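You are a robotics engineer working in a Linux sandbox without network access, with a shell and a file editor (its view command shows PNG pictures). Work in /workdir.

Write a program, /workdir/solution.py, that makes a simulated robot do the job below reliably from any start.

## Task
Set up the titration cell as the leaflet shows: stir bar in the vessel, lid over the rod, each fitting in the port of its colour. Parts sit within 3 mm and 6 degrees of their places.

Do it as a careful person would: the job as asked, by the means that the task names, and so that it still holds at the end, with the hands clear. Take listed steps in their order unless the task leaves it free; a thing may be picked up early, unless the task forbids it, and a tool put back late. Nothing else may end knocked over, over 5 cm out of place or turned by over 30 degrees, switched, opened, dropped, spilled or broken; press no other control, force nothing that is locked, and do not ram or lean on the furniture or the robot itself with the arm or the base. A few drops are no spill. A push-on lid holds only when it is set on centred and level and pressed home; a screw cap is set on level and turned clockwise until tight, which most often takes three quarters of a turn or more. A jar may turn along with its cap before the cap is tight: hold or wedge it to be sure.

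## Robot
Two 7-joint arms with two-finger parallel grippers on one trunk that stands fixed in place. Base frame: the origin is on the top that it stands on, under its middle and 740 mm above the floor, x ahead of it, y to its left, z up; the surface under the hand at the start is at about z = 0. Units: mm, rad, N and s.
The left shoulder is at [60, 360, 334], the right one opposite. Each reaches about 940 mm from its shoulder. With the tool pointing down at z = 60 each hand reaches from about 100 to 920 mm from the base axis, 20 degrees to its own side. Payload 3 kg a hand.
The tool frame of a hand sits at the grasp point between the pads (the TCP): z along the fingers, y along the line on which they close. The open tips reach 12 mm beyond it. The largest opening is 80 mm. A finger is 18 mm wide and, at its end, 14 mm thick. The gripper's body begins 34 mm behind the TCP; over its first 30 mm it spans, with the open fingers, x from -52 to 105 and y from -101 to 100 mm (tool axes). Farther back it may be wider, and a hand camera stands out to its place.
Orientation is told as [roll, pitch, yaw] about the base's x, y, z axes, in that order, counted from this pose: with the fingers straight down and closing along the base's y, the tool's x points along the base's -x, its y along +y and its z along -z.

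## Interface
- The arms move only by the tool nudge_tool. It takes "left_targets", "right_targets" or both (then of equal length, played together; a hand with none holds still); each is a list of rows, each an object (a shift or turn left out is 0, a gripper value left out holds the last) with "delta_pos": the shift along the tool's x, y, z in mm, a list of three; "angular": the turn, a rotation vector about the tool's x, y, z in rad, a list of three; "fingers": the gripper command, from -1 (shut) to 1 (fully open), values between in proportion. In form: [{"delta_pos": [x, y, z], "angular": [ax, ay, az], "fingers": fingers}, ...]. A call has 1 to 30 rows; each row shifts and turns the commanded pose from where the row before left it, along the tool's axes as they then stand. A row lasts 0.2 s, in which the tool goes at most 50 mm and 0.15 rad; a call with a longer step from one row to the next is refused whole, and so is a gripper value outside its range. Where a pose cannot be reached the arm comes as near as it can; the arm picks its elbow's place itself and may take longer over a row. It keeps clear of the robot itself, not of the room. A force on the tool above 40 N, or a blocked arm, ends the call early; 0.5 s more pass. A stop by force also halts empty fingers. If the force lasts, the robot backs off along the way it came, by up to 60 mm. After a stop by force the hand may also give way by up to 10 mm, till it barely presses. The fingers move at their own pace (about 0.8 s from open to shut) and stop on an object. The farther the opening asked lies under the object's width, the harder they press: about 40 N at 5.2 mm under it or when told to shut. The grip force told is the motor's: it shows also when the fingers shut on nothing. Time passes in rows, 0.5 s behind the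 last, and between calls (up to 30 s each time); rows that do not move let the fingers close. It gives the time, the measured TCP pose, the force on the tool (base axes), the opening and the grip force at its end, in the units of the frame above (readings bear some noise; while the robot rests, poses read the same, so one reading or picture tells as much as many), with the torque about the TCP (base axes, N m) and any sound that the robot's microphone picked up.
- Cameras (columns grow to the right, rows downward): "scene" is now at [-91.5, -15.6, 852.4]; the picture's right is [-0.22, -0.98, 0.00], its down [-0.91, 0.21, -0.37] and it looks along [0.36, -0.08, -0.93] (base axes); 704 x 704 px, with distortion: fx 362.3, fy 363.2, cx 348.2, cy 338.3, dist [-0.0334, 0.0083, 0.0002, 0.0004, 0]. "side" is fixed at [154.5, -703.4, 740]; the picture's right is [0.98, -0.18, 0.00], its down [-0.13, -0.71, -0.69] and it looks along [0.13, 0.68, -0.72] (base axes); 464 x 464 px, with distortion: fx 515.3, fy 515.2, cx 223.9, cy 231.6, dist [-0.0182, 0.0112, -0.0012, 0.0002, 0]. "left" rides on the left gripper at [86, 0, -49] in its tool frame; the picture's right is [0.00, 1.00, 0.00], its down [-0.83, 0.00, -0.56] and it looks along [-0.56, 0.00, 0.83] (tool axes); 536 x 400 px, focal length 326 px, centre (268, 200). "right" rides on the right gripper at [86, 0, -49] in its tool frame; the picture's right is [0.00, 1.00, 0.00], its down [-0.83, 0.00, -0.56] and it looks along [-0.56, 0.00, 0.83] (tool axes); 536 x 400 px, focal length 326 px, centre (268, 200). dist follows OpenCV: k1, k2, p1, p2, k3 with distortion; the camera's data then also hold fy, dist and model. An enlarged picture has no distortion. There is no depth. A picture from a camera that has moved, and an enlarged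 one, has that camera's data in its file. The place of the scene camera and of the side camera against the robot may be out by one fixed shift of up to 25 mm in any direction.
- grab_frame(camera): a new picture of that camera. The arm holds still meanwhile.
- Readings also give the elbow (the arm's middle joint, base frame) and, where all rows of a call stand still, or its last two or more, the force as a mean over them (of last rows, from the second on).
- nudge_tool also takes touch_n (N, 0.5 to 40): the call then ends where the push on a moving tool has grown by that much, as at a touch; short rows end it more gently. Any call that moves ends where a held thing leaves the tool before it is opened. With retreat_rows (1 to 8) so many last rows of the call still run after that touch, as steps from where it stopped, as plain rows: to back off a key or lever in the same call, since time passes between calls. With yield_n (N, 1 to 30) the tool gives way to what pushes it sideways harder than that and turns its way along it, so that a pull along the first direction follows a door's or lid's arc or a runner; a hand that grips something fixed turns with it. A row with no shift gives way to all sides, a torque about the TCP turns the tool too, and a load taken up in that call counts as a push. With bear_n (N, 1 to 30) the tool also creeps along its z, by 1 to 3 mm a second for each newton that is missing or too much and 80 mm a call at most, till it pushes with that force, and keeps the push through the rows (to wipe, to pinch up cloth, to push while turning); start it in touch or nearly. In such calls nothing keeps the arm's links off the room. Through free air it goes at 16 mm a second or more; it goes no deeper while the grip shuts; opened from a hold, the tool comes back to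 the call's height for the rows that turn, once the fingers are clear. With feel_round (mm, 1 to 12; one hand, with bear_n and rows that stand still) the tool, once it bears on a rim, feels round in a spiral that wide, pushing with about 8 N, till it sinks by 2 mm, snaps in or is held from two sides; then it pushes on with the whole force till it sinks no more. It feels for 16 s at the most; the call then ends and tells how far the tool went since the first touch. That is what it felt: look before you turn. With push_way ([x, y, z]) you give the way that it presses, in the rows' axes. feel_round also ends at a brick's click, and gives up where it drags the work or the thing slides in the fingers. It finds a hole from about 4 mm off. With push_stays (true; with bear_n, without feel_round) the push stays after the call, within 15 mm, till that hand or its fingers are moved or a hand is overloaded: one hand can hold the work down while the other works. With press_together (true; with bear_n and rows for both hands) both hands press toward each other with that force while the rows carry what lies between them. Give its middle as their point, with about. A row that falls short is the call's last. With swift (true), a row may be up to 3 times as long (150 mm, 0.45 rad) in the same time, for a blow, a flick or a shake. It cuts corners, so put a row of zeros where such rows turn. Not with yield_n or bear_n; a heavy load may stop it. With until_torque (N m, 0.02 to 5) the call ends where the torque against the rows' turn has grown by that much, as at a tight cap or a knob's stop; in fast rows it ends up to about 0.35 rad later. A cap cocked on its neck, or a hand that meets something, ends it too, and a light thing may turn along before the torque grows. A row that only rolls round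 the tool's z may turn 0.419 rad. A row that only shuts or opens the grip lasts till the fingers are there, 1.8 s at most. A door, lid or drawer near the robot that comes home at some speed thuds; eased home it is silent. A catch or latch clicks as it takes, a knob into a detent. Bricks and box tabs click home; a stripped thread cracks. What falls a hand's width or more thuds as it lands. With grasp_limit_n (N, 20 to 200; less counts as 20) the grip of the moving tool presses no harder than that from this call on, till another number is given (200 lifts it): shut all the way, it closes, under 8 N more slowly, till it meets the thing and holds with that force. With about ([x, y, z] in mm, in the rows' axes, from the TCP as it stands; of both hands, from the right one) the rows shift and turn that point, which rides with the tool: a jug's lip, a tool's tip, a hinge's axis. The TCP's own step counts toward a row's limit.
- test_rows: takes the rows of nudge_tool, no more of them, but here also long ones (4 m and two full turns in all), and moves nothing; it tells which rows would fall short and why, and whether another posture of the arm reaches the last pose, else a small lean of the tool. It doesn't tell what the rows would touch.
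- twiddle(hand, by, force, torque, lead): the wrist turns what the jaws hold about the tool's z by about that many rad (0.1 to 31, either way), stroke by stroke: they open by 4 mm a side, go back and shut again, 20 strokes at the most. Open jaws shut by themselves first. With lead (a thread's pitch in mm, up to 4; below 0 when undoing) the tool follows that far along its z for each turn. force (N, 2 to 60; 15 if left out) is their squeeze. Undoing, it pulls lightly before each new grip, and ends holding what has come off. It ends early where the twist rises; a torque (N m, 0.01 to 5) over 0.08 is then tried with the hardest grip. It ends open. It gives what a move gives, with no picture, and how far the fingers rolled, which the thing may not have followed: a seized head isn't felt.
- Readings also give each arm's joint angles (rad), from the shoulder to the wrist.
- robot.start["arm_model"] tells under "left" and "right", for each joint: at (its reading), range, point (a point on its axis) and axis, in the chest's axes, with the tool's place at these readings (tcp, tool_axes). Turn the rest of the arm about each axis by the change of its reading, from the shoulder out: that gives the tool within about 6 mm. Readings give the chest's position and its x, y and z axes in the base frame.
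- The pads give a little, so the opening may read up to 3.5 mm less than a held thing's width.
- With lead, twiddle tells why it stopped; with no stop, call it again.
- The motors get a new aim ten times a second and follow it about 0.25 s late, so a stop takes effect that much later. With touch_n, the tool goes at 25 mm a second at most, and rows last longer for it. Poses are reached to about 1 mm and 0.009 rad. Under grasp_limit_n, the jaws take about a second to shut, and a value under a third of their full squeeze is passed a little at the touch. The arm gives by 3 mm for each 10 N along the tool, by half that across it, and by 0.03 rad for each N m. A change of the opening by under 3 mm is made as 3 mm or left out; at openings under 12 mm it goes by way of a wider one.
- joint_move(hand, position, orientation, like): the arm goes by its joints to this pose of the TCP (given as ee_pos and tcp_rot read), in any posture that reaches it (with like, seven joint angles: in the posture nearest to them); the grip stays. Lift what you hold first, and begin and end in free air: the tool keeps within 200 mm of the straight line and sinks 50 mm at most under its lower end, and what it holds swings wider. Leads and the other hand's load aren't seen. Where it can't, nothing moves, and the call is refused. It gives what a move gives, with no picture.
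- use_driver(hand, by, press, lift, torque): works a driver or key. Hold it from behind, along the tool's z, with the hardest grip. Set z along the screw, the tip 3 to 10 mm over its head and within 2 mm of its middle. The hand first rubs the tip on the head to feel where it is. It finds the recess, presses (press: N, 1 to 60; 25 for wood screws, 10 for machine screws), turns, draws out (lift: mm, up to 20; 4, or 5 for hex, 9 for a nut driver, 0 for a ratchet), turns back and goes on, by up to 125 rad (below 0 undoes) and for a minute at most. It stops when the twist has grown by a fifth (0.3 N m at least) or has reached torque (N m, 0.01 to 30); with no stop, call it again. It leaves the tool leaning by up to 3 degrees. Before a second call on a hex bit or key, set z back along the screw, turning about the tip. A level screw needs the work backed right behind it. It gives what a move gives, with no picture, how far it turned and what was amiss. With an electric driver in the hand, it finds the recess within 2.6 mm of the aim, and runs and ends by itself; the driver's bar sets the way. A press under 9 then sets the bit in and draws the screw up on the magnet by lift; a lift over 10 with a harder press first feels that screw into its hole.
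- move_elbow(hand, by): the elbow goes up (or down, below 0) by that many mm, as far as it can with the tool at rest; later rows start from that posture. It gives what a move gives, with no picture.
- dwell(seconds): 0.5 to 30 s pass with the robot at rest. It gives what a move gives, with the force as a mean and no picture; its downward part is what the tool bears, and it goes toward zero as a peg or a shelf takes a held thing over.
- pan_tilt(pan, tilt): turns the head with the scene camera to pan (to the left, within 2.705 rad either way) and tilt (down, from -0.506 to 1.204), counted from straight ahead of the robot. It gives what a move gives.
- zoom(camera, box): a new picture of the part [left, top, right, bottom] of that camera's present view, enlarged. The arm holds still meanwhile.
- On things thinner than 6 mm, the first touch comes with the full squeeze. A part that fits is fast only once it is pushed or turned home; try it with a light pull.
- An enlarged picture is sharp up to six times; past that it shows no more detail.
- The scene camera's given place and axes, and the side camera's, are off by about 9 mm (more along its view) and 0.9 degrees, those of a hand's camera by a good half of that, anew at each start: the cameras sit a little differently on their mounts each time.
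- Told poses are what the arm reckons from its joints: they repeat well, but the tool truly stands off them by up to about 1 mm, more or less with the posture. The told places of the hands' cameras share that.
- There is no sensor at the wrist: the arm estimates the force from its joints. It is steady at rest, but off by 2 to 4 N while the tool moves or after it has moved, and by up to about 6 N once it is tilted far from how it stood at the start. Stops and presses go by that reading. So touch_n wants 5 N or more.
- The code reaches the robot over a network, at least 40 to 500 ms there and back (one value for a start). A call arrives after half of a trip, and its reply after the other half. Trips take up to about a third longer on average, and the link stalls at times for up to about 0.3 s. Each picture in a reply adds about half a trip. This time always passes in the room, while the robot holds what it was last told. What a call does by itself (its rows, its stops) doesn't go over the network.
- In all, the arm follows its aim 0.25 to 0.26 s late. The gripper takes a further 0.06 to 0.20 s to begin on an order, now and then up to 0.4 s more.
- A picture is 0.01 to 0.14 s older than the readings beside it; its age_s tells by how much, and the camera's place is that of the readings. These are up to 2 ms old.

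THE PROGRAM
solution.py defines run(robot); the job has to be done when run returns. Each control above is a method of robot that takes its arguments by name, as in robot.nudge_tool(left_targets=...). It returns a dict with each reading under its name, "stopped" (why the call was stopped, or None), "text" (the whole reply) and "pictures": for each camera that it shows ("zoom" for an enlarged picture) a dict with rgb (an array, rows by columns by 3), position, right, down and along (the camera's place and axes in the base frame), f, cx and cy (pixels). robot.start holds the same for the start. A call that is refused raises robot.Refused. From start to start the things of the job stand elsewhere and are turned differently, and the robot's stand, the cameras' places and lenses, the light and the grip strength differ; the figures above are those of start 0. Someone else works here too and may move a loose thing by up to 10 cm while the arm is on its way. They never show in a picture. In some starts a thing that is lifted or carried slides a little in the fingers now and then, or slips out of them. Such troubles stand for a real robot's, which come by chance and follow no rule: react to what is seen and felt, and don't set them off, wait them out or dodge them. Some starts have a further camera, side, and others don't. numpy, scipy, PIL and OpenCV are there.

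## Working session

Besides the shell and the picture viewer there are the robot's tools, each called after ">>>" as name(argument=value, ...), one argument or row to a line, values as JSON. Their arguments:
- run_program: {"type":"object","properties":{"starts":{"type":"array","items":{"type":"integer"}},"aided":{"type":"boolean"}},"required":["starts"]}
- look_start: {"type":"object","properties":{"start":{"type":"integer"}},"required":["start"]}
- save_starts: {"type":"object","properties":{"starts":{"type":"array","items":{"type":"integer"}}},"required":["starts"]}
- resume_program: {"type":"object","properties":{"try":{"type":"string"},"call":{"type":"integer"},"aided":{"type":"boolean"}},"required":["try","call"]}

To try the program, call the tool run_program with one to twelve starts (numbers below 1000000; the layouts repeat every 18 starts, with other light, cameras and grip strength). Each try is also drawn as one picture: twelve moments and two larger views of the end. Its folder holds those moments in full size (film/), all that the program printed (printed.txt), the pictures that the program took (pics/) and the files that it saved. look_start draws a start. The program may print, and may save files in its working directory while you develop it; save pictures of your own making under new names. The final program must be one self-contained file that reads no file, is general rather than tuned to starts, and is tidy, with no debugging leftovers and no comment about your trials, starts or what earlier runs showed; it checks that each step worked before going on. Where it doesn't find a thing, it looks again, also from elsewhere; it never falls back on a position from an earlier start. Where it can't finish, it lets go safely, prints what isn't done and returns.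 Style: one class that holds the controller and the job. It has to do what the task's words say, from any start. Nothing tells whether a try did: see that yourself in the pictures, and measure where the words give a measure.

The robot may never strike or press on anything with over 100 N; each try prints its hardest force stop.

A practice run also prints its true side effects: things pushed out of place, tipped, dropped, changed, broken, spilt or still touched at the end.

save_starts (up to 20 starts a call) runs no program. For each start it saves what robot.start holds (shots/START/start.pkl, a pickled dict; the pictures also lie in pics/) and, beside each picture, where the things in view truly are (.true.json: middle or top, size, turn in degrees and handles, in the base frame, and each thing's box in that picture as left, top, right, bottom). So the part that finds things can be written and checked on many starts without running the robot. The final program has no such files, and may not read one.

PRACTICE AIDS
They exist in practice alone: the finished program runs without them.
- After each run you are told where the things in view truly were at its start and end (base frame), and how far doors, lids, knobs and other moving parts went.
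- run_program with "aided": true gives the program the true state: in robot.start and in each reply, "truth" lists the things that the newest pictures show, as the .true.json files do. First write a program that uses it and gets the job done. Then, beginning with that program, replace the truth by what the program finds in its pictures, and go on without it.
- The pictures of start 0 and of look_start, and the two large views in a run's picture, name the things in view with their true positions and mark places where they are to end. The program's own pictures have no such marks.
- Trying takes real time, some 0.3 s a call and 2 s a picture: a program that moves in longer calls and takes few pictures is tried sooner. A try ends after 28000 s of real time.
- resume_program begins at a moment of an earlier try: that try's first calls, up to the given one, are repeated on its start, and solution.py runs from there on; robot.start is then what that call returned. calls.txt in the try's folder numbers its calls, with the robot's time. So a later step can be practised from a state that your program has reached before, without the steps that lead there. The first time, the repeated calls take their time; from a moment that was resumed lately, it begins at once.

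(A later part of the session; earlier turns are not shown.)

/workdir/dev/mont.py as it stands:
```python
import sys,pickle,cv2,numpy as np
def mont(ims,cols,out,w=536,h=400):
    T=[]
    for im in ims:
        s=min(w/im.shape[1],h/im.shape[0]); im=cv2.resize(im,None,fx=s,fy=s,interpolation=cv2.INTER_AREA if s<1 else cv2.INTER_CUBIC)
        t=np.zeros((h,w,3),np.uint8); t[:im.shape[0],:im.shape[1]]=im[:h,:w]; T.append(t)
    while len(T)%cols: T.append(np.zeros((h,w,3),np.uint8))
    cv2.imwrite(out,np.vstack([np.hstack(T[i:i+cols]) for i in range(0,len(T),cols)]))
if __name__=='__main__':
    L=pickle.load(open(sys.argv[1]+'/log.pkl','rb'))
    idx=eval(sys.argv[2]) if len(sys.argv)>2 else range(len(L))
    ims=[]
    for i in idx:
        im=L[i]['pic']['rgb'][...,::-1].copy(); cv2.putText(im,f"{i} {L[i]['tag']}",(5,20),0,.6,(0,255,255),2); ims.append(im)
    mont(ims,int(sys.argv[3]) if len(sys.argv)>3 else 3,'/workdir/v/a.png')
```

>>> run_program(
  starts=[1024,1025,1026,1027,1028,1029,1030,1031,1032,1033,1034,1035],
)

```text
start 1024: the program ran to its end; ended at 591 s after 329 calls; force stops 0; side effects: none; picture: runs/034_start1024/film.png
truly, at the start (base frame, mm): cell stand middle [268.0, 165.0, 70.0], turned -173.0 degrees; titration vessel middle [121.0, -131.0, 43.0], turned -135.0 degrees; long stir bar middle [90.0, 192.0, 5.0], turned 55.0 degrees; cell lid middle [248.0, 411.0, 19.0], turned -93.0 degrees; electrode sleeve middle [235.0, -38.0, 98.0], turned -71.0 degrees; glass electrode middle [287.0, -189.0, 79.0], turned -71.0 degrees; dosing tip middle [261.0, -114.0, 81.0], turned -71.0 degrees; temperature probe middle [274.0, -152.0, 83.0], turned -71.0 degrees; drying tube middle [301.0, -227.0, 117.0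], turned -71.0 degrees; port stopper middle [248.0, -76.0, 107.0], turned -71.0 degrees; leaflet middle [518.0, -104.0, 133.0], turned -96.0 degrees; fitting holder middle [268.0, -133.0, 49.0], turned -71.0 degrees
truly, at the end (base frame, mm): cell stand middle [268.0, 165.0, 70.0], turned -173.0 degrees; titration vessel middle [266.0, 177.0, 67.0], turned -111.0 degrees; long stir bar middle [266.0, 177.0, 33.0], turned -173.0 degrees; cell lid middle [268.0, 163.0, 121.0], turned -174.0 degrees; electrode sleeve middle [269.0, 152.0, 121.0], turned -53.0 degrees; glass electrode middle [269.0, 152.0, 114.0], turned 6.0 degrees; dosing tip middle [291.0, 173.0, 105.0], turned -95.0 degrees; temperature probe middle [244.0, 167.0, 107.0], turned -113.0 degrees; drying tube middle [279.0, 199.0, 140.0], turned -38.0 degrees; port stopper middle [250.0, 196.0, 131.0], turned -26.0 degrees
The cell is set up.

start 1025: the program ran to its end; ended at 565 s after 298 calls; force stops 0; side effects: none; picture: runs/034_start1025/film.png
truly, at the start (base frame, mm): cell stand middle [190.0, 75.0, 70.0], turned 61.0 degrees; titration vessel middle [107.0, 225.0, 43.0], turned 105.0 degrees; long stir bar middle [213.0, 266.0, 5.0], turned 70.0 degrees; cell lid middle [374.0, 142.0, 19.0], turned 154.0 degrees; electrode sleeve middle [346.0, -23.0, 98.0], turned -68.0 degrees; glass electrode middle [405.0, -172.0, 79.0], turned -68.0 degrees; dosing tip middle [375.0, -97.0, 81.0], turned -68.0 degrees; temperature probe middle [390.0, -135.0, 83.0], turned -68.0 degrees; drying tube middle [419.0, -209.0, 117.0], turned -68.0 degrees; port stopper middle [361.0, -60.0, 107.0], turned -68.0 degrees; leaflet middle [622.0, -590.0, 133.0],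 turned -90.0 degrees; keeper disc middle [418.0, -425.0, 12.0], turned -90.0 degrees; leaflet middle [596.0, 51.0, 133.0], turned -88.0 degrees; fitting holder middle [383.0, -116.0, 49.0], turned -68.0 degrees
truly, at the end (base frame, mm): cell stand middle [190.0, 75.0, 70.0], turned 61.0 degrees; titration vessel middle [201.0, 69.0, 67.0], turned 165.0 degrees; long stir bar middle [201.0, 69.0, 33.0], turned -119.0 degrees; cell lid middle [188.0, 76.0, 121.0], turned 62.0 degrees; electrode sleeve middle [179.0, 80.0, 121.0], turned -59.0 degrees; glass electrode middle [179.0, 80.0, 114.0], turned 30.0 degrees; dosing tip middle [183.0, 51.0, 105.0], turned -58.0 degrees; temperature probe middle [206.0, 93.0, 107.0], turned -104.0 degrees; drying tube middle [211.0, 46.0, 140.0], turned 32.0 degrees; port stopper middle [226.0, 72.0, 131.0], turned -19.0 degrees
The cell is set up.

start 1026: the program ran to its end; ended at 470 s after 271 calls; force stops 0; side effects: none; picture: runs/034_start1026/film.png
truly, at the start (base frame, mm): cell stand middle [249.0, -35.0, 70.0], turned -105.0 degrees; titration vessel middle [397.0, 10.0, 43.0], turned 157.0 degrees; long stir bar middle [457.0, 176.0, 5.0], turned -99.0 degrees; cell lid middle [146.0, 184.0, 19.0], turned -161.0 degrees; electrode sleeve middle [214.0, -216.0, 98.0], turned -69.0 degrees; glass electrode middle [270.0, -366.0, 79.0], turned -69.0 degrees; dosing tip middle [242.0, -291.0, 81.0], turned -69.0 degrees; temperature probe middle [256.0, -328.0, 83.0], turned -69.0 degrees; drying tube middle [285.0, -403.0, 117.0], turned -69.0 degrees; port stopper middle [228.0, -253.0, 107.0], turned -69.0 degrees; leaflet middle [580.0, -74.0, 133.0], turned -87.0 degrees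; keeper disc middle [418.0, -525.0, 12.0], turned -90.0 degrees; leaflet middle [622.0, -690.0, 133.0], turned -90.0 degrees; slotted carrier middle [273.0, -525.0, 18.0], turned -90.0 degrees; fitting holder middle [249.0, -310.0, 49.0], turned -69.0 degrees; basket foot middle [278.0, -690.0, 74.0], turned -90.0 degrees
truly, at the end (base frame, mm): cell stand middle [249.0, -35.0, 70.0], turned -105.0 degrees; titration vessel middle [237.0, -31.0, 67.0], turned -158.0 degrees; long stir bar middle [237.0, -31.0, 33.0], turned -104.0 degrees; cell lid middle [251.0, -36.0, 121.0], turned -105.0 degrees; electrode sleeve middle [261.0, -38.0, 121.0], turned 28.0 degrees; glass electrode middle [262.0, -38.0, 114.0], turned -15.0 degrees; dosing tip middle [251.0, -11.0, 105.0], turned 28.0 degrees; temperature probe middle [238.0, -57.0, 107.0], turned -91.0 degrees; drying tube middle [221.0, -12.0, 140.0], turned -136.0 degrees; port stopper middle [213.0, -40.0, 131.0], turned -17.0 degrees
The cell is set up.

start 1027: the program ran to its end; ended at 583 s after 287 calls; force stops 0; side effects: none; picture: runs/034_start1027/film.png
truly, at the start (base frame, mm): cell stand middle [402.0, 312.0, 70.0], turned -121.0 degrees; titration vessel middle [202.0, 300.0, 43.0], turned 165.0 degrees; long stir bar middle [508.0, 554.0, 5.0], turned 59.0 degrees; cell lid middle [281.0, 499.0, 19.0], turned 119.0 degrees; electrode sleeve middle [198.0, 148.0, 98.0], turned -104.0 degrees; glass electrode middle [159.0, -8.0, 79.0], turned -104.0 degrees; dosing tip middle [178.0, 70.0, 81.0], turned -104.0 degrees; temperature probe middle [168.0, 31.0, 83.0], turned -104.0 degrees; drying tube middle [149.0, -46.0, 117.0], turned -104.0 degrees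; port stopper middle [188.0, 109.0, 107.0], turned -104.0 degrees; leaflet middle [613.0, 223.0, 133.0], turned -88.0 degrees
truly, at the end (base frame, mm): cell stand middle [402.0, 312.0, 70.0], turned -121.0 degrees; titration vessel middle [392.0, 319.0, 67.0], turned -15.0 degrees; long stir bar middle [391.0, 318.0, 33.0], turned -121.0 degrees; cell lid middle [404.0, 310.0, 121.0], turned -121.0 degrees; electrode sleeve middle [412.0, 305.0, 121.0], turned -61.0 degrees; glass electrode middle [412.0, 304.0, 114.0], turned -76.0 degrees; dosing tip middle [410.0, 334.0, 105.0], turned -132.0 degrees; temperature probe middle [385.0, 294.0, 107.0], turned -77.0 degrees; drying tube middle [381.0, 341.0, 140.0], turned 28.0 degrees; port stopper middle [366.0, 316.0, 131.0], turned 17.0 degrees
vessel: the fingers cannot come down beside the vessel
The cell is set up.

start 1028: the program ran to its end; ended at 492 s after 279 calls; force stops 0; side effects: none; picture: runs/034_start1028/film.png
truly, at the start (base frame, mm): cell stand middle [336.0, 75.0, 70.0], turned -73.0 degrees; titration vessel middle [371.0, -78.0, 43.0], turned 58.0 degrees; long stir bar middle [394.0, 236.0, 5.0], turned 91.0 degrees; cell lid middle [172.0, 237.0, 19.0], turned 21.0 degrees; electrode sleeve middle [246.0, -73.0, 98.0], turned -110.0 degrees; glass electrode middle [191.0, -224.0, 79.0], turned -110.0 degrees; dosing tip middle [219.0, -149.0, 81.0], turned -110.0 degrees; temperature probe middle [205.0, -186.0, 83.0], turned -110.0 degrees; drying tube middle [178.0, -262.0, 117.0], turned -110.0 degrees; port stopper middle [232.0, -111.0, 107.0], turned -110.0 degrees; leaflet middle [599.0, -128.0, 133.0], turned -91.0 degrees; fitting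 holder middle [212.0, -168.0, 49.0], turned -110.0 degrees
truly, at the end (base frame, mm): cell stand middle [312.0, 161.0, 70.0], turned -73.0 degrees; titration vessel middle [300.0, 157.0, 67.0], turned 162.0 degrees; long stir bar middle [300.0, 157.0, 33.0], turned 107.0 degrees; cell lid middle [314.0, 161.0, 121.0], turned -73.0 degrees; electrode sleeve middle [324.0, 165.0, 121.0], turned -134.0 degrees; glass electrode middle [324.0, 165.0, 114.0], turned 138.0 degrees; dosing tip middle [300.0, 182.0, 105.0], turned 57.0 degrees; temperature probe middle [314.0, 137.0, 107.0], turned 153.0 degrees; drying tube middle [276.0, 165.0, 140.0], turned 107.0 degrees; port stopper middle [285.0, 137.0, 131.0], turned 42.0 degrees
vessel: the place for the vessel is not where it was
The cell is set up.

start 1029: the program ran to its end; ended at 587 s after 325 calls; force stops 0; side effects: none; picture: runs/034_start1029/film.png
truly, at the start (base frame, mm): cell stand middle [400.0, -61.0, 70.0], turned -156.0 degrees; titration vessel middle [416.0, 239.0, 43.0], turned 66.0 degrees; long stir bar middle [195.0, 210.0, 5.0], turned 20.0 degrees; cell lid middle [190.0, 405.0, 19.0], turned 175.0 degrees; electrode sleeve middle [170.0, 42.0, 98.0], turned -87.0 degrees; glass electrode middle [178.0, -117.0, 79.0], turned -87.0 degrees; dosing tip middle [174.0, -37.0, 81.0], turned -87.0 degrees; temperature probe middle [176.0, -77.0, 83.0], turned -87.0 degrees; drying tube middle [181.0, -157.0, 117.0], turned -87.0 degrees; port stopper middle [172.0, 2.0, 107.0], turned -87.0 degrees; leaflet middle [618.0, 78.0, 133.0], turned -92.0 degrees; keeper disc middle [418.0, -425.0, 12.0], turned -90.0 degrees; slotted carrier middle [273.0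, -425.0, 18.0], turned -90.0 degrees; fitting holder middle [175.0, -57.0, 49.0], turned -87.0 degrees
truly, at the end (base frame, mm): cell stand middle [400.0, -61.0, 70.0], turned -156.0 degrees; titration vessel middle [396.0, -49.0, 67.0], turned 59.0 degrees; long stir bar middle [395.0, -50.0, 33.0], turned 26.0 degrees; cell lid middle [401.0, -63.0, 121.0], turned -156.0 degrees; electrode sleeve middle [406.0, -72.0, 121.0], turned -36.0 degrees; glass electrode middle [406.0, -71.0, 114.0], turned -37.0 degrees; dosing tip middle [420.0, -46.0, 105.0], turned 84.0 degrees; temperature probe middle [377.0, -65.0, 107.0], turned -140.0 degrees; drying tube middle [400.0, -24.0, 140.0], turned 174.0 degrees; port stopper middle [373.0, -37.0, 131.0], turned 118.0 degrees
The cell is set up.

start 1030: the program ran to its end; ended at 507 s after 281 calls; force stops 0; side effects: none; picture: runs/034_start1030/film.png
truly, at the start (base frame, mm): cell stand middle [408.0, 224.0, 70.0], turned 58.0 degrees; titration vessel middle [166.0, 515.0, 43.0], turned 152.0 degrees; cell lid middle [324.0, 493.0, 19.0], turned -138.0 degrees; electrode sleeve middle [236.0, 327.0, 98.0], turned -91.0 degrees; glass electrode middle [233.0, 167.0, 79.0], turned -91.0 degrees; dosing tip middle [234.0, 247.0, 81.0], turned -91.0 degrees; temperature probe middle [233.0, 207.0, 83.0], turned -91.0 degrees; drying tube middle [232.0, 127.0, 117.0], turned -91.0 degrees; port stopper middle [235.0, 287.0, 107.0], turned -91.0 degrees; leaflet middle [619.0, 394.0, 133.0], turned -91.0 degrees; keeper disc middle [418.0, -125.0, 12.0], turned -90.0 degrees; fitting holder middle [234.0, 227.0, 49.0], turned -91.0 degrees
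truly, at the end (base frame, mm): cell stand middle [408.0, 224.0, 70.0], turned 58.0 degrees; titration vessel middle [419.0, 217.0, 67.0], turned 76.0 degrees; long stir bar middle [419.0, 217.0, 33.0], turned -120.0 degrees; cell lid middle [406.0, 225.0, 121.0], turned 58.0 degrees; electrode sleeve middle [398.0, 230.0, 121.0], turned 103.0 degrees; glass electrode middle [398.0, 231.0, 114.0], turned 103.0 degrees; dosing tip middle [399.0, 201.0, 105.0], turned -172.0 degrees; temperature probe middle [425.0, 241.0, 107.0], turned -78.0 degrees; drying tube middle [428.0, 193.0, 140.0], turned 28.0 degrees; port stopper middle [444.0, 219.0, 131.0], turned 153.0 degrees
The cell is set up.

start 1031: the program ran to its end; ended at 613 s after 343 calls; force stops 0; side effects: none; picture: runs/034_start1031/film.png
truly, at the start (base frame, mm): cell stand middle [409.0, -1.0, 70.0], turned 48.0 degrees; titration vessel middle [381.0, 205.0, 43.0], turned 90.0 degrees; long stir bar middle [306.0, 193.0, 5.0], turned 22.0 degrees; cell lid middle [182.0, 179.0, 19.0], turned -117.0 degrees; electrode sleeve middle [172.0, -52.0, 98.0], turned -98.0 degrees; glass electrode middle [151.0, -210.0, 79.0], turned -98.0 degrees; dosing tip middle [161.0, -131.0, 81.0], turned -98.0 degrees; temperature probe middle [156.0, -171.0, 83.0], turned -98.0 degrees; drying tube middle [145.0, -250.0, 117.0], turned -98.0 degrees; port stopper middle [167.0, -91.0, 107.0], turned -98.0 degrees; keeper disc middle [418.0, -525.0, 12.0], turned -90.0 degrees; leaflet middle [622.0, -690.0, 133.0], turned -90.0 degrees; leaflet middle [622.0, -50.0, 133.0], turned -90.0 degrees; slotted carrier middle [273.0, -525.0, 18.0], turned -90.0 degrees
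truly, at the end (base frame, mm): cell stand middle [409.0, -1.0, 70.0], turned 48.0 degrees; titration vessel middle [419.0, -9.0, 67.0], turned -104.0 degrees; long stir bar middle [419.0, -10.0, 33.0], turned -133.0 degrees; cell lid middle [408.0, 0.0, 121.0], turned 48.0 degrees; electrode sleeve middle [401.0, 8.0, 121.0], turned 139.0 degrees; glass electrode middle [400.0, 8.0, 114.0], turned -87.0 degrees; dosing tip middle [397.0, -22.0, 105.0], turned -91.0 degrees; temperature probe middle [429.0, 13.0, 107.0], turned -73.0 degrees; drying tube middle [423.0, -34.0, 140.0], turned -147.0 degrees; port stopper middle [444.0, -12.0, 131.0], turned 143.0 degrees
The cell is set up.

start 1032: the program ran to its end; ended at 526 s after 294 calls; force stops 0; side effects: none; picture: runs/034_start1032/film.png
truly, at the start (base frame, mm): cell stand middle [315.0, 126.0, 70.0], turned -126.0 degrees; titration vessel middle [459.0, 354.0, 43.0], turned 89.0 degrees; long stir bar middle [162.0, 136.0, 5.0], turned 172.0 degrees; cell lid middle [265.0, 440.0, 19.0], turned -164.0 degrees; electrode sleeve middle [256.0, -7.0, 98.0], turned -88.0 degrees; glass electrode middle [261.0, -167.0, 79.0], turned -88.0 degrees; dosing tip middle [259.0, -87.0, 81.0], turned -88.0 degrees; temperature probe middle [260.0, -127.0, 83.0], turned -88.0 degrees; drying tube middle [263.0, -207.0, 117.0], turned -88.0 degrees; port stopper middle [257.0, -47.0, 107.0], turned -88.0 degrees; leaflet middle [582.0, -35.0, 133.0], turned -95.0 degrees; keeper disc middle [418.0, -425.0, 12.0], turned -90.0 degrees; leaflet middle [622.0, -590.0, 133.0], turned -90.0 degrees
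truly, at the end (base frame, mm): cell stand middle [315.0, 126.0, 70.0], turned -126.0 degrees; titration vessel middle [304.0, 133.0, 67.0], turned 26.0 degrees; long stir bar middle [304.0, 133.0, 33.0], turned 53.0 degrees; cell lid middle [317.0, 124.0, 121.0], turned -126.0 degrees; electrode sleeve middle [325.0, 118.0, 121.0], turned 144.0 degrees; glass electrode middle [325.0, 118.0, 114.0], turned 158.0 degrees; dosing tip middle [325.0, 147.0, 105.0], turned -93.0 degrees; temperature probe middle [297.0, 109.0, 107.0], turned -97.0 degrees; drying tube middle [297.0, 157.0, 140.0], turned 24.0 degrees; port stopper middle [279.0, 133.0, 131.0], turned 20.0 degrees
The cell is set up.

start 1033: the program ran to its end; ended at 560 s after 271 calls; force stops 0; side effects: none; picture: runs/034_start1033/film.png
truly, at the start (base frame, mm): cell stand middle [308.0, 72.0, 70.0], turned -6.0 degrees; titration vessel middle [29.0, 112.0, 43.0], turned -49.0 degrees; long stir bar middle [463.0, 237.0, 5.0], turned -81.0 degrees; cell lid middle [310.0, 272.0, 19.0], turned 44.0 degrees; electrode sleeve middle [302.0, -100.0, 98.0], turned -67.0 degrees; glass electrode middle [364.0, -247.0, 79.0], turned -67.0 degrees; dosing tip middle [333.0, -174.0, 81.0], turned -67.0 degrees; temperature probe middle [348.0, -211.0, 83.0], turned -67.0 degrees; drying tube middle [379.0, -284.0, 117.0], turned -67.0 degrees; port stopper middle [317.0, -137.0, 107.0], turned -67.0 degrees; leaflet middle [565.0, -38.0, 133.0], turned -92.0 degrees; fitting holder middle [340.0, -192.0, 49.0], turned -67.0 degrees; keeper disc middle [368.0, -475.0, 12.0], turned -90.0 degrees
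truly, at the end (base frame, mm): cell stand middle [308.0, 72.0, 70.0], turned -6.0 degrees; titration vessel middle [306.0, 59.0, 67.0], turned -116.0 degrees; long stir bar middle [307.0, 60.0, 33.0], turned 172.0 degrees; cell lid middle [308.0, 74.0, 121.0], turned -5.0 degrees; electrode sleeve middle [310.0, 84.0, 121.0], turned 70.0 degrees; glass electrode middle [310.0, 84.0, 114.0], turned -20.0 degrees; dosing tip middle [284.0, 69.0, 105.0], turned -55.0 degrees; temperature probe middle [331.0, 64.0, 107.0], turned -125.0 degrees; drying tube middle [291.0, 41.0, 140.0], turned -36.0 degrees; port stopper middle [319.0, 37.0, 131.0], turned -66.0 degrees
The cell is set up.

start 1034: the program ran to its end; ended at 563 s after 315 calls; force stops 0; side effects: none; picture: runs/034_start1034/film.png
truly, at the start (base frame, mm): cell stand middle [380.0, 46.0, 70.0], turned -98.0 degrees; titration vessel middle [150.0, 65.0, 43.0], turned 38.0 degrees; long stir bar middle [194.0, 282.0, 5.0], turned 6.0 degrees; cell lid middle [343.0, 212.0, 19.0], turned 140.0 degrees; electrode sleeve middle [233.0, -62.0, 98.0], turned -120.0 degrees; glass electrode middle [154.0, -202.0, 79.0], turned -120.0 degrees; dosing tip middle [193.0, -132.0, 81.0], turned -120.0 degrees; temperature probe middle [174.0, -167.0, 83.0], turned -120.0 degrees; drying tube middle [134.0, -236.0, 117.0], turned -120.0 degrees; port stopper middle [213.0, -97.0, 107.0], turned -120.0 degrees; leaflet middle [593.0, 116.0, 133.0], turned -84.0 degrees; keeper disc middle [418.0, -425.0, 12.0], turned -90.0 degrees; fitting holder middle [184.0, -149.0, 49.0], turned -120.0 degrees; slotted carrier middle [273.0, -425.0, 18.0], turned -90.0 degrees
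truly, at the end (base frame, mm): cell stand middle [380.0, 46.0, 70.0], turned -98.0 degrees; titration vessel middle [367.0, 48.0, 67.0], turned 27.0 degrees; long stir bar middle [367.0, 47.0, 33.0], turned 82.0 degrees; cell lid middle [382.0, 46.0, 121.0], turned -99.0 degrees; electrode sleeve middle [392.0, 45.0, 121.0], turned 157.0 degrees; glass electrode middle [393.0, 45.0, 114.0], turned -99.0 degrees; dosing tip middle [379.0, 71.0, 105.0], turned 59.0 degrees; temperature probe middle [371.0, 24.0, 107.0], turned 157.0 degrees; drying tube middle [350.0, 66.0, 140.0], turned 51.0 degrees; port stopper middle [345.0, 37.0, 131.0], turned -140.0 degrees
dosing tip: the dosing tip slipped out of the fingers
The cell is set up.

start 1035: the program ran to its end; ended at 595 s after 295 calls; force stops 0; side effects: none; picture: runs/034_start1035/film.png
truly, at the start (base frame, mm): cell stand middle [394.0, 381.0, 70.0], turned 45.0 degrees; titration vessel middle [421.0, 671.0, 43.0], turned 171.0 degrees; long stir bar middle [242.0, 639.0, 5.0], turned -123.0 degrees; electrode sleeve middle [211.0, 238.0, 98.0], turned -118.0 degrees; glass electrode middle [137.0, 96.0, 79.0], turned -118.0 degrees; dosing tip middle [174.0, 167.0, 81.0], turned -118.0 degrees; temperature probe middle [156.0, 131.0, 83.0], turned -118.0 degrees; drying tube middle [118.0, 60.0, 117.0], turned -118.0 degrees; port stopper middle [193.0, 202.0, 107.0], turned -118.0 degrees; leaflet middle [622.0, 350.0, 133.0], turned -90.0 degrees; keeper disc middle [418.0, -125.0, 12.0], turned -90.0 degrees
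truly, at the end (base frame, mm): cell stand middle [394.0, 381.0, 70.0], turned 45.0 degrees; titration vessel middle [404.0, 373.0, 67.0], turned -129.0 degrees; long stir bar middle [404.0, 373.0, 33.0], turned 45.0 degrees; cell lid middle [393.0, 384.0, 121.0], turned 46.0 degrees; electrode sleeve middle [386.0, 392.0, 121.0], turned 176.0 degrees; glass electrode middle [386.0, 392.0, 114.0], turned 91.0 degrees; dosing tip middle [381.0, 363.0, 105.0], turned -144.0 degrees; temperature probe middle [415.0, 396.0, 107.0], turned 59.0 degrees; drying tube middle [408.0, 349.0, 140.0], turned 16.0 degrees; port stopper middle [428.0, 370.0, 131.0], turned 61.0 degrees
The cell is set up.
```

```bash
cd /workdir/dev; cat > ag1.py <<'E'
import numpy as np
# stand(x,y,yaw) vessel(x,y,z) bar(x,y,z,yaw) lid(x,y,z,yaw) sleeve electrode dosing probe drying stopper
D={
1024:"268 165 -173 266 177 67 266 177 33 -173 268 163 121 -174 269 152 121 269 152 114 291 173 105 244 167 107 279 199 140 250 196 131",
1025:"190 75 61 201 69 67 201 69 33 -119 188 76 121 62 179 80 121 179 80 114 183 51 105 206 93 107 211 46 140 226 72 131",
1026:"249 -35 -105 237 -31 67 237 -31 33 -104 251 -36 121 -105 261 -38 121 262 -38 114 251 -11 105 238 -57 107 221 -12 140 213 -40 131",
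1027:"402 312 -121 392 319 67 391 318 33 -121 404 310 121 -121 412 305 121 412 304 114 410 334 105 385 294 107 381 341 140 366 316 131",
1028:"312 161 -73 300 157 67 300 157 33 107 314 161 121 -73 324 165 121 324 165 114 300 182 105 314 137 107 276 165 140 285 137 131",
1029:"400 -61 -156 396 -49 67 395 -50 33 26 401 -63 121 -156 406 -72 121 406 -71 114 420 -46 105 377 -65 107 400 -24 140 373 -37 131",
1030:"408 224 58 419 217 67 419 217 33 -120 406 225 121 58 398 230 121 398 231 114 399 201 105 425 241 107 428 193 140 444 219 131",
1031:"409 -1 48 419 -9 67 419 -10 33 -133 408 0 121 48 401 8 121 400 8 114 397 -22 105 429 13 107 423 -34 140 444 -12 131",
1032:"315 126 -126 304 133 67 304 133 33 53 317 124 121 -126 325 118 121 325 118 114 325 147 105 297 109 107 297 157 140 279 133 131",
1033:"308 72 -6 306 59 67 307 60 33 172 308 74 121 -5 310 84 121 310 84 114 284 69 105 331 64 107 291 41 140 319 37 131",
1034:"380 46 -98 367 48 67 367 47 33 82 382 46 121 -99 392 45 121 393 45 114 379 71 105 371 24 107 350 66 140 345 37 131",
1035:"394 381 45 404 373 67 404 373 33 45 393 384 121 46 386 392 121 386 392 114 381 363 105 415 396 107 408 349 140 428 370 131"}
for k,s in D.items():
    v=np.array(s.split(),float); a=np.radians(v[2]); R=np.array([[np.cos(a),-np.sin(a)],[np.sin(a),np.cos(a)]])
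    c=v[:2]-R@[0,12.5]; port=lambda d:c+R@(25*np.array([np.cos(np.radians(d)),np.sin(np.radians(d))]))
    e=[np.linalg.norm(v[3:6]-[*c,67]),np.linalg.norm(v[6:9]-[*c,33]),np.linalg.norm(v[10:13]-[*(c+R@[0,15]),121])]
    for i,(d,z) in enumerate(((90,121),(90,114),(162,105),(18,107),(234,140),(306,131))): e.append(np.linalg.norm(v[14+3*i:17+3*i]-[*port(d),z]))
    print(k,np.round(e,1),'bar %d lid %d'%((v[9]-v[2]+90)%180-90,(v[13]-v[2]+180)%360-180))
E
python3 ag1.py
```

```text
1024 [0.6 0.6 0.6 0.8 0.8 0.4 0.2 0.5 0.7] bar 0 lid -1
1025 [0.1 0.1 0.3 1.1 1.1 1.  0.6 0.6 0.3] bar 0 lid 1
1026 [0.8 0.8 0.5 0.2 1.  0.5 0.4 0.4 0.9] bar 1 lid 0
1027 [0.9 0.5 0.7 0.9 1.7 0.9 0.7 0.7 0.5] bar 0 lid 0
1028 [0.3 0.3 0.8 0.3 0.3 0.6 0.4 0.6 0.4] bar 0 lid 0
1029 [1.2 0.4 0.3 1.  1.7 1.  1.5 1.1 0.3] bar 2 lid 0
1030 [0.5 0.5 0.3 0.9 0.7 0.5 0.7 1.2 0.5] bar 2 lid 0
1031 [0.8 1.  1.1 1.4 0.7 0.4 0.7 0.5 0.8] bar -1 lid 0
1032 [1.  1.  0.5 0.7 0.7 1.  0.6 0.2 1. ] bar -1 lid 0
1033 [0.9 0.5 0.6 0.8 0.8 0.8 0.8 1.  0.9] bar -2 lid 1
1034 [0.7 1.  0.6 0.8 1.  0.9 1.3 1.  1.1] bar 0 lid -1
1035 [1.4 1.4 1.5 2.3 2.3 2.2 1.8 2.  1.8] bar 0 lid 1
```

View /workdir/runs/034_start1034/film.png

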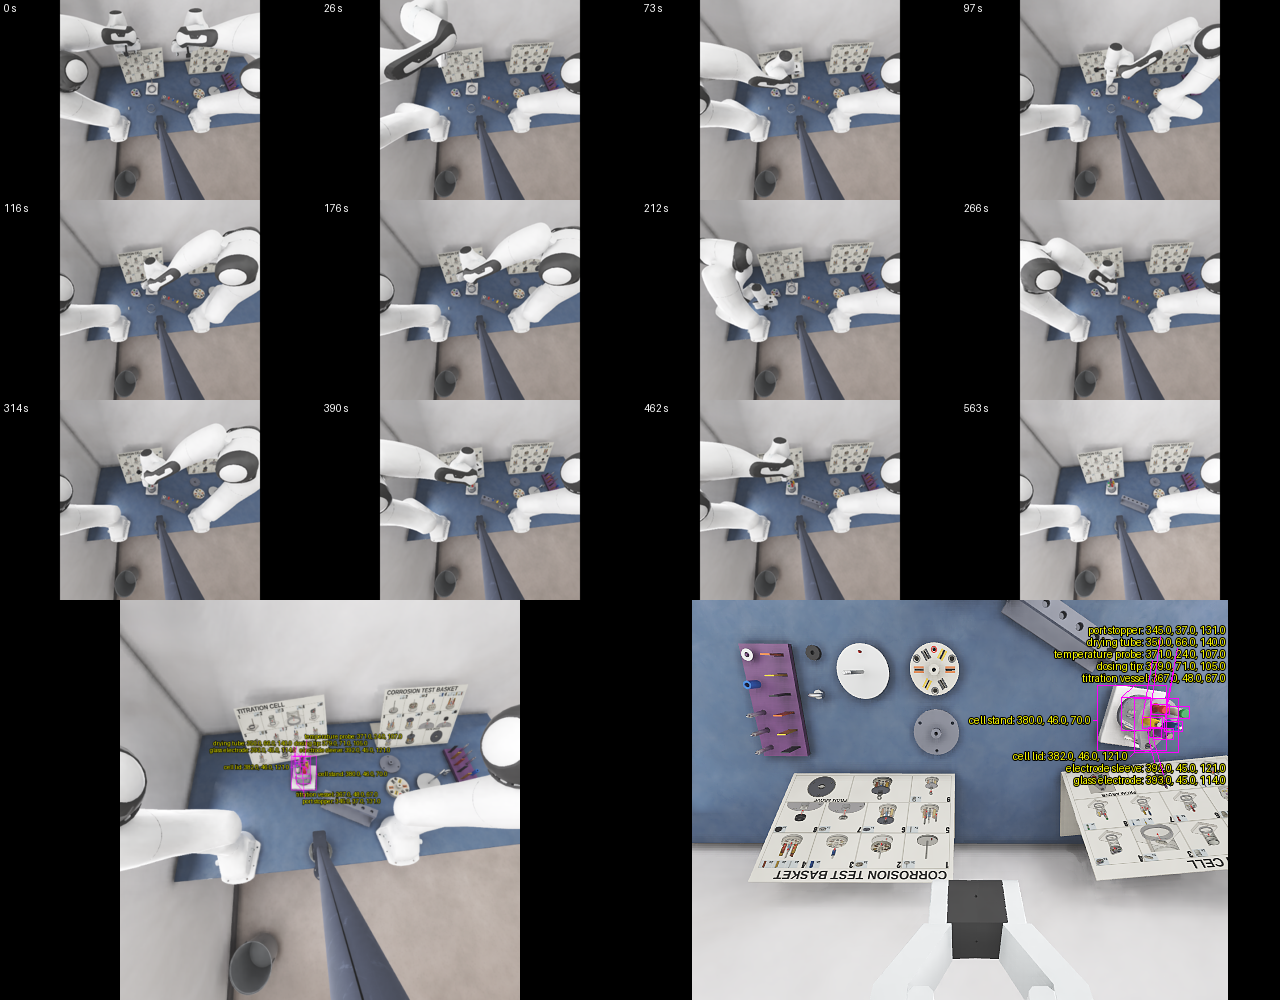

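>>> run_program(
  starts=[1036,1037,1038,1039,1040,1041],
)

```text
start 1036: the program ran to its end; ended at 686 s after 356 calls; force stops 0; side effects: none; picture: runs/035_start1036/film.png
truly, at the start (base frame, mm): cell stand middle [224.0, 149.0, 70.0], turned 151.0 degrees; titration vessel middle [441.0, 148.0, 43.0], turned 111.0 degrees; long stir bar middle [371.0, 424.0, 5.0], turned 172.0 degrees; cell lid middle [205.0, 343.0, 19.0], turned -46.0 degrees; electrode sleeve middle [131.0, -46.0, 98.0], turned -57.0 degrees; glass electrode middle [218.0, -180.0, 79.0], turned -57.0 degrees; dosing tip middle [175.0, -113.0, 81.0], turned -57.0 degrees; temperature probe middle [196.0, -147.0, 83.0], turned -57.0 degrees; drying tube middle [240.0, -214.0, 117.0], turned -57.0 degrees; port stopper middle [153.0, -80.0, 107.0], turned -57.0 degrees; leaflet middle [620.0, 94.0, 133.0], turned -90.0 degrees
truly, at the end (base frame, mm): cell stand middle [174.0, 79.0, 70.0], turned 170.0 degrees; titration vessel middle [176.0, 91.0, 67.0], turned -21.0 degrees; long stir bar middle [176.0, 91.0, 33.0], turned -10.0 degrees; cell lid middle [174.0, 76.0, 121.0], turned 170.0 degrees; electrode sleeve middle [171.0, 66.0, 121.0], turned 111.0 degrees; glass electrode middle [171.0, 66.0, 114.0], turned 21.0 degrees; dosing tip middle [198.0, 79.0, 105.0], turned 67.0 degrees; temperature probe middle [151.0, 87.0, 107.0], turned -146.0 degrees; drying tube middle [194.0, 108.0, 140.0], turned -55.0 degrees; port stopper middle [165.0, 113.0, 131.0], turned -91.0 degrees
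vessel: the place for the vessel is not where it was
lid: the fingers cannot come down beside the lid
The cell is set up.

start 1037: the program ran to its end; ended at 460 s after 280 calls; force stops 0; side effects: none; picture: runs/035_start1037/film.png
truly, at the start (base frame, mm): cell stand middle [247.0, 62.0, 70.0], turned -78.0 degrees; titration vessel middle [404.0, 79.0, 43.0], turned -171.0 degrees; long stir bar middle [430.0, 201.0, 5.0], turned -114.0 degrees; cell lid middle [388.0, 365.0, 19.0], turned 168.0 degrees; electrode sleeve middle [291.0, -74.0, 98.0], turned -60.0 degrees; glass electrode middle [372.0, -212.0, 79.0], turned -60.0 degrees; dosing tip middle [331.0, -143.0, 81.0], turned -60.0 degrees; temperature probe middle [352.0, -177.0, 83.0], turned -60.0 degrees; drying tube middle [392.0, -246.0, 117.0], turned -60.0 degrees; port stopper middle [311.0, -108.0, 107.0], turned -60.0 degrees; fitting holder middle [342.0, -160.0, 49.0], turned -60.0 degrees; keeper disc middle [418.0, -425.0, 12.0], turned -90.0 degrees; leaflet middle [606.0, 3.0, 133.0], turned -86.0 degrees; leaflet middle [622.0, -590.0, 133.0], turned -90.0 degrees; slotted carrier middle [273.0, -425.0, 18.0], turned -90.0 degrees
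truly, at the end (base frame, mm): cell stand middle [247.0, 62.0, 70.0], turned -78.0 degrees; titration vessel middle [235.0, 59.0, 67.0], turned -96.0 degrees; long stir bar middle [235.0, 59.0, 33.0], turned -77.0 degrees; cell lid middle [249.0, 61.0, 121.0], turned -77.0 degrees; electrode sleeve middle [259.0, 63.0, 121.0], turned -3.0 degrees; glass electrode middle [259.0, 63.0, 114.0], turned -32.0 degrees; dosing tip middle [237.0, 83.0, 105.0], turned -83.0 degrees; temperature probe middle [247.0, 37.0, 107.0], turned -33.0 degrees; drying tube middle [212.0, 68.0, 140.0], turned -108.0 degrees; port stopper middle [218.0, 39.0, 131.0], turned -143.0 degrees
lid: the lid is not where it was
lid: the lid is not where it was
The cell is set up.

start 1038: the program ran to its end; ended at 741 s after 392 calls; force stops 0; side effects: none; picture: runs/035_start1038/film.png
truly, at the start (base frame, mm): cell stand middle [409.0, -4.0, 70.0], turned -137.0 degrees; titration vessel middle [257.0, 170.0, 43.0], turned -135.0 degrees; long stir bar middle [461.0, 277.0, 5.0], turned -33.0 degrees; cell lid middle [415.0, 381.0, 19.0], turned -114.0 degrees; electrode sleeve middle [141.0, 36.0, 98.0], turned -84.0 degrees; glass electrode middle [158.0, -124.0, 79.0], turned -84.0 degrees; dosing tip middle [149.0, -44.0, 81.0], turned -84.0 degrees; temperature probe middle [154.0, -84.0, 83.0], turned -84.0 degrees; drying tube middle [162.0, -163.0, 117.0], turned -84.0 degrees; port stopper middle [145.0, -4.0, 107.0], turned -84.0 degrees; leaflet middle [615.0, 149.0, 133.0], turned -90.0 degrees; leaflet middle [622.0, -490.0, 133.0], turned -90.0 degrees; keeper disc middle [418.0, -325.0, 12.0], turned -90.0 degrees
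truly, at the end (base frame, mm): cell stand middle [409.0, -4.0, 70.0], turned -137.0 degrees; titration vessel middle [402.0, 6.0, 67.0], turned -135.0 degrees; long stir bar middle [407.0, 10.0, 43.0], turned 124.0 degrees; cell lid middle [411.0, -6.0, 121.0], turned -137.0 degrees; electrode sleeve middle [418.0, -13.0, 121.0], turned -16.0 degrees; glass electrode middle [418.0, -13.0, 114.0], turned 146.0 degrees; dosing tip middle [423.0, 15.0, 105.0], turned -75.0 degrees; temperature probe middle [389.0, -16.0, 107.0], turned -92.0 degrees; drying tube middle [397.0, 30.0, 140.0], turned -153.0 degrees; port stopper middle [377.0, 10.0, 131.0], turned -42.0 degrees
The stir bar was put in the vessel, but is not seen there.

start 1039: the program ran to its end; ended at 493 s after 266 calls; force stops 0; side effects: none; picture: runs/035_start1039/film.png
truly, at the start (base frame, mm): cell stand middle [416.0, -11.0, 70.0], turned 0.0 degrees; titration vessel middle [246.0, 65.0, 43.0], turned 122.0 degrees; long stir bar middle [344.0, 93.0, 5.0], turned -120.0 degrees; cell lid middle [388.0, 357.0, 19.0], turned -48.0 degrees; electrode sleeve middle [218.0, -100.0, 98.0], turned -97.0 degrees; glass electrode middle [200.0, -259.0, 79.0], turned -97.0 degrees; dosing tip middle [209.0, -179.0, 81.0], turned -97.0 degrees; temperature probe middle [204.0, -219.0, 83.0], turned -97.0 degrees; drying tube middle [195.0, -298.0, 117.0], turned -97.0 degrees; port stopper middle [214.0, -139.0, 107.0], turned -97.0 degrees; leaflet middle [603.0, 83.0, 133.0], turned -89.0 degrees; keeper disc middle [418.0, -475.0, 12.0], turned -90.0 degrees; leaflet middle [622.0, -640.0, 133.0], turned -90.0 degrees
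truly, at the end (base frame, mm): cell stand middle [416.0, -11.0, 70.0], turned 0.0 degrees; titration vessel middle [416.0, -24.0, 67.0], turned -103.0 degrees; long stir bar middle [417.0, -24.0, 33.0], turned 0.0 degrees; cell lid middle [416.0, -8.0, 121.0], turned 0.0 degrees; electrode sleeve middle [416.0, 2.0, 121.0], turned -105.0 degrees; glass electrode middle [416.0, 2.0, 114.0], turned 59.0 degrees; dosing tip middle [391.0, -15.0, 105.0], turned -75.0 degrees; temperature probe middle [439.0, -15.0, 107.0], turned 75.0 degrees; drying tube middle [401.0, -43.0, 140.0], turned 2.0 degrees; port stopper middle [430.0, -43.0, 131.0], turned -41.0 degrees
The cell is set up.

start 1040: the program ran to its end; ended at 770 s after 328 calls; force stops 0; side effects: none; picture: runs/035_start1040/film.png
truly, at the start (base frame, mm): cell stand middle [174.0, 198.0, 70.0], turned -130.0 degrees; titration vessel middle [317.0, 423.0, 43.0], turned -172.0 degrees; long stir bar middle [468.0, 370.0, 5.0], turned 71.0 degrees; cell lid middle [352.0, 293.0, 19.0], turned -95.0 degrees; electrode sleeve middle [275.0, 16.0, 98.0], turned -75.0 degrees; glass electrode middle [316.0, -138.0, 79.0], turned -75.0 degrees; dosing tip middle [296.0, -61.0, 81.0], turned -75.0 degrees; temperature probe middle [306.0, -100.0, 83.0], turned -75.0 degrees; drying tube middle [327.0, -177.0, 117.0], turned -75.0 degrees; port stopper middle [286.0, -22.0, 107.0], turned -75.0 degrees; leaflet middle [622.0, 150.0, 133.0], turned -90.0 degrees; fitting holder middle [301.0, -80.0, 49.0], turned -75.0 degrees
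truly, at the end (base frame, mm): cell stand middle [174.0, 198.0, 70.0], turned -130.0 degrees; titration vessel middle [164.0, 207.0, 67.0], turned -121.0 degrees; long stir bar middle [163.0, 205.0, 33.0], turned 49.0 degrees; cell lid middle [176.0, 197.0, 121.0], turned -131.0 degrees; electrode sleeve middle [183.0, 190.0, 121.0], turned -11.0 degrees; glass electrode middle [183.0, 190.0, 114.0], turned -144.0 degrees; dosing tip middle [186.0, 220.0, 105.0], turned 20.0 degrees; temperature probe middle [154.0, 183.0, 107.0], turned -103.0 degrees; drying tube middle [159.0, 231.0, 140.0], turned -11.0 degrees; port stopper middle [139.0, 209.0, 131.0], turned -166.0 degrees
lid: the lid slipped out of the fingers
The cell is set up.

start 1041: the program ran to its end; ended at 510 s after 286 calls; force stops 0; side effects: none; picture: runs/035_start1041/film.png
truly, at the start (base frame, mm): cell stand middle [414.0, 196.0, 70.0], turned -54.0 degrees; titration vessel middle [209.0, 253.0, 43.0], turned 2.0 degrees; long stir bar middle [466.0, 422.0, 5.0], turned -20.0 degrees; cell lid middle [133.0, 490.0, 19.0], turned 119.0 degrees; electrode sleeve middle [224.0, 116.0, 98.0], turned -84.0 degrees; glass electrode middle [239.0, -43.0, 79.0], turned -84.0 degrees; dosing tip middle [232.0, 36.0, 81.0], turned -84.0 degrees; temperature probe middle [235.0, -3.0, 83.0], turned -85.0 degrees; drying tube middle [243.0, -83.0, 117.0], turned -84.0 degrees; port stopper middle [228.0, 76.0, 107.0], turned -84.0 degrees; leaflet middle [622.0, 250.0, 133.0], turned -90.0 degrees; fitting holder middle [233.0, 16.0, 49.0], turned -84.0 degrees
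truly, at the end (base frame, mm): cell stand middle [414.0, 196.0, 70.0], turned -54.0 degrees; titration vessel middle [404.0, 189.0, 67.0], turned -126.0 degrees; long stir bar middle [405.0, 189.0, 33.0], turned -54.0 degrees; cell lid middle [416.0, 198.0, 121.0], turned -53.0 degrees; electrode sleeve middle [425.0, 203.0, 121.0], turned -113.0 degrees; glass electrode middle [424.0, 203.0, 114.0], turned -23.0 degrees; dosing tip middle [396.0, 213.0, 105.0], turned -100.0 degrees; temperature probe middle [424.0, 174.0, 107.0], turned -9.0 degrees; drying tube middle [380.0, 188.0, 140.0], turned -84.0 degrees; port stopper middle [397.0, 165.0, 131.0], turned -87.0 degrees
The cell is set up.
```

```bash
cd /workdir; cmp solution.py final_v3.py && echo same; grep -nE "open\(|pickle|truth|imread|imwrite|np\.load|#.*(start [0-9]|trial|try |run )" solution.py; grep -n "^class \|^def run\|^import\|^from" solution.py; grep -n "print(" solution.py
```

```text
same
2:import contextlib
3:import itertools
4:from collections import namedtuple
6:import cv2
7:import numpy as np
8:from scipy.ndimage import gaussian_filter1d
9:from scipy.spatial.transform import Rotation
271:class Setback(Exception):
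275:class TitrationCell:
1637:def run(robot):
1442:            print(f"{name}: it slid in the fingers")
1543:                print(f"stir bar: {setback}")
1613:                    print(f"{name}: {setback}")
1625:            print(failure)
1634:        print("\n".join(f"The {name} {doubt}." for name, doubt in self.doubts.items()) or "The cell is set up.")
```

```bash
cd /workdir/runs/035_start1038; cat printed.txt; ls pics | grep -v json | tr '\n' ' ' | cut -c1-2500; echo; grep -n zoom calls.txt
```

```text
The stir bar was put in the vessel, but is not seen there.
000_left.png 000_right.png 000_scene.png 000_side.png 005_left.png 006_right.png 010_left.png 014_left.png 017_left.png 021_left.png 026_left.png 030_left.png 033_left.png 037_left.png 041_left.png 045_left.png 050_left.png 055_left.png 058_left.png 065_right.png 067_right.png 071_right.png 074_right.png 077_right.png 081_right.png 083_right.png 089_right.png 091_right.png 094_right.png 099_right.png 108_left.png 110_left.png 116_left.png 120_left.png 122_left.png 127_left.png 132_left.png 134_left.png 140_left.png 142_left.png 144_left.png 150_left.png 154_left.png 155_zoom.png 157_left.png 158_zoom.png 160_left.png 161_zoom.png 164_left.png 166_left.png 168_left.png 171_left.png 173_left.png 176_left.png 178_left.png 183_right.png 188_left.png 194_right.png 197_right.png 202_left.png 204_left.png 208_right.png 211_right.png 213_right.png 215_right.png 218_left.png 221_left.png 225_right.png 227_right.png 229_right.png 231_right.png 233_right.png 236_right.png 238_right.png 242_left.png 247_left.png 250_left.png 254_left.png 256_left.png 262_left.png 265_left.png 267_left.png 272_left.png 281_right.png 283_right.png 288_right.png 291_right.png 293_right.png 300_right.png 306_right.png 308_right.png 313_right.png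 316_right.png 318_right.png 325_right.png 333_left.png 335_left.png 341_left.png 344_left.png 346_left.png 352_left.png 359_left.png 361_left.png 366_left.png 370_left.png 372_left.png 378_left.png 385_left.png 387_left.png 392_left.png 396_left.png 398_left.png 405_left.png 410_left.png 412_left.png 417_left.png 421_left.png 423_left.png 430_left.png 

130:130 279.2 s zoom
133:133 282.5 s zoom
136:136 287.4 s zoom
```

```bash
cd /workdir/dev; cat > ag2.py <<'E'
import cv2,numpy as np
from mont import mont
ims=[]
for n in ('134_left','144_left','150_left','155_zoom','158_zoom','161_zoom'):
    im=cv2.imread('/workdir/runs/035_start1038/pics/%s.png'%n); print(n,im.shape)
    im=cv2.resize(im,(400,400)) if 'zoom' in n else cv2.resize(im[:, 68:468],(400,400))
    cv2.putText(im,n,(5,18),0,.5,(0,255,255),1); ims.append(im)
cv2.imwrite('/workdir/v/a.png',np.vstack([np.hstack(ims[:3]),np.hstack(ims[3:])]))
E
python3 ag2.py
```

```text
134_left (400, 536, 3)
144_left (400, 536, 3)
150_left (400, 536, 3)
155_zoom (400, 536, 3)
158_zoom (400, 536, 3)
161_zoom (400, 536, 3)
```

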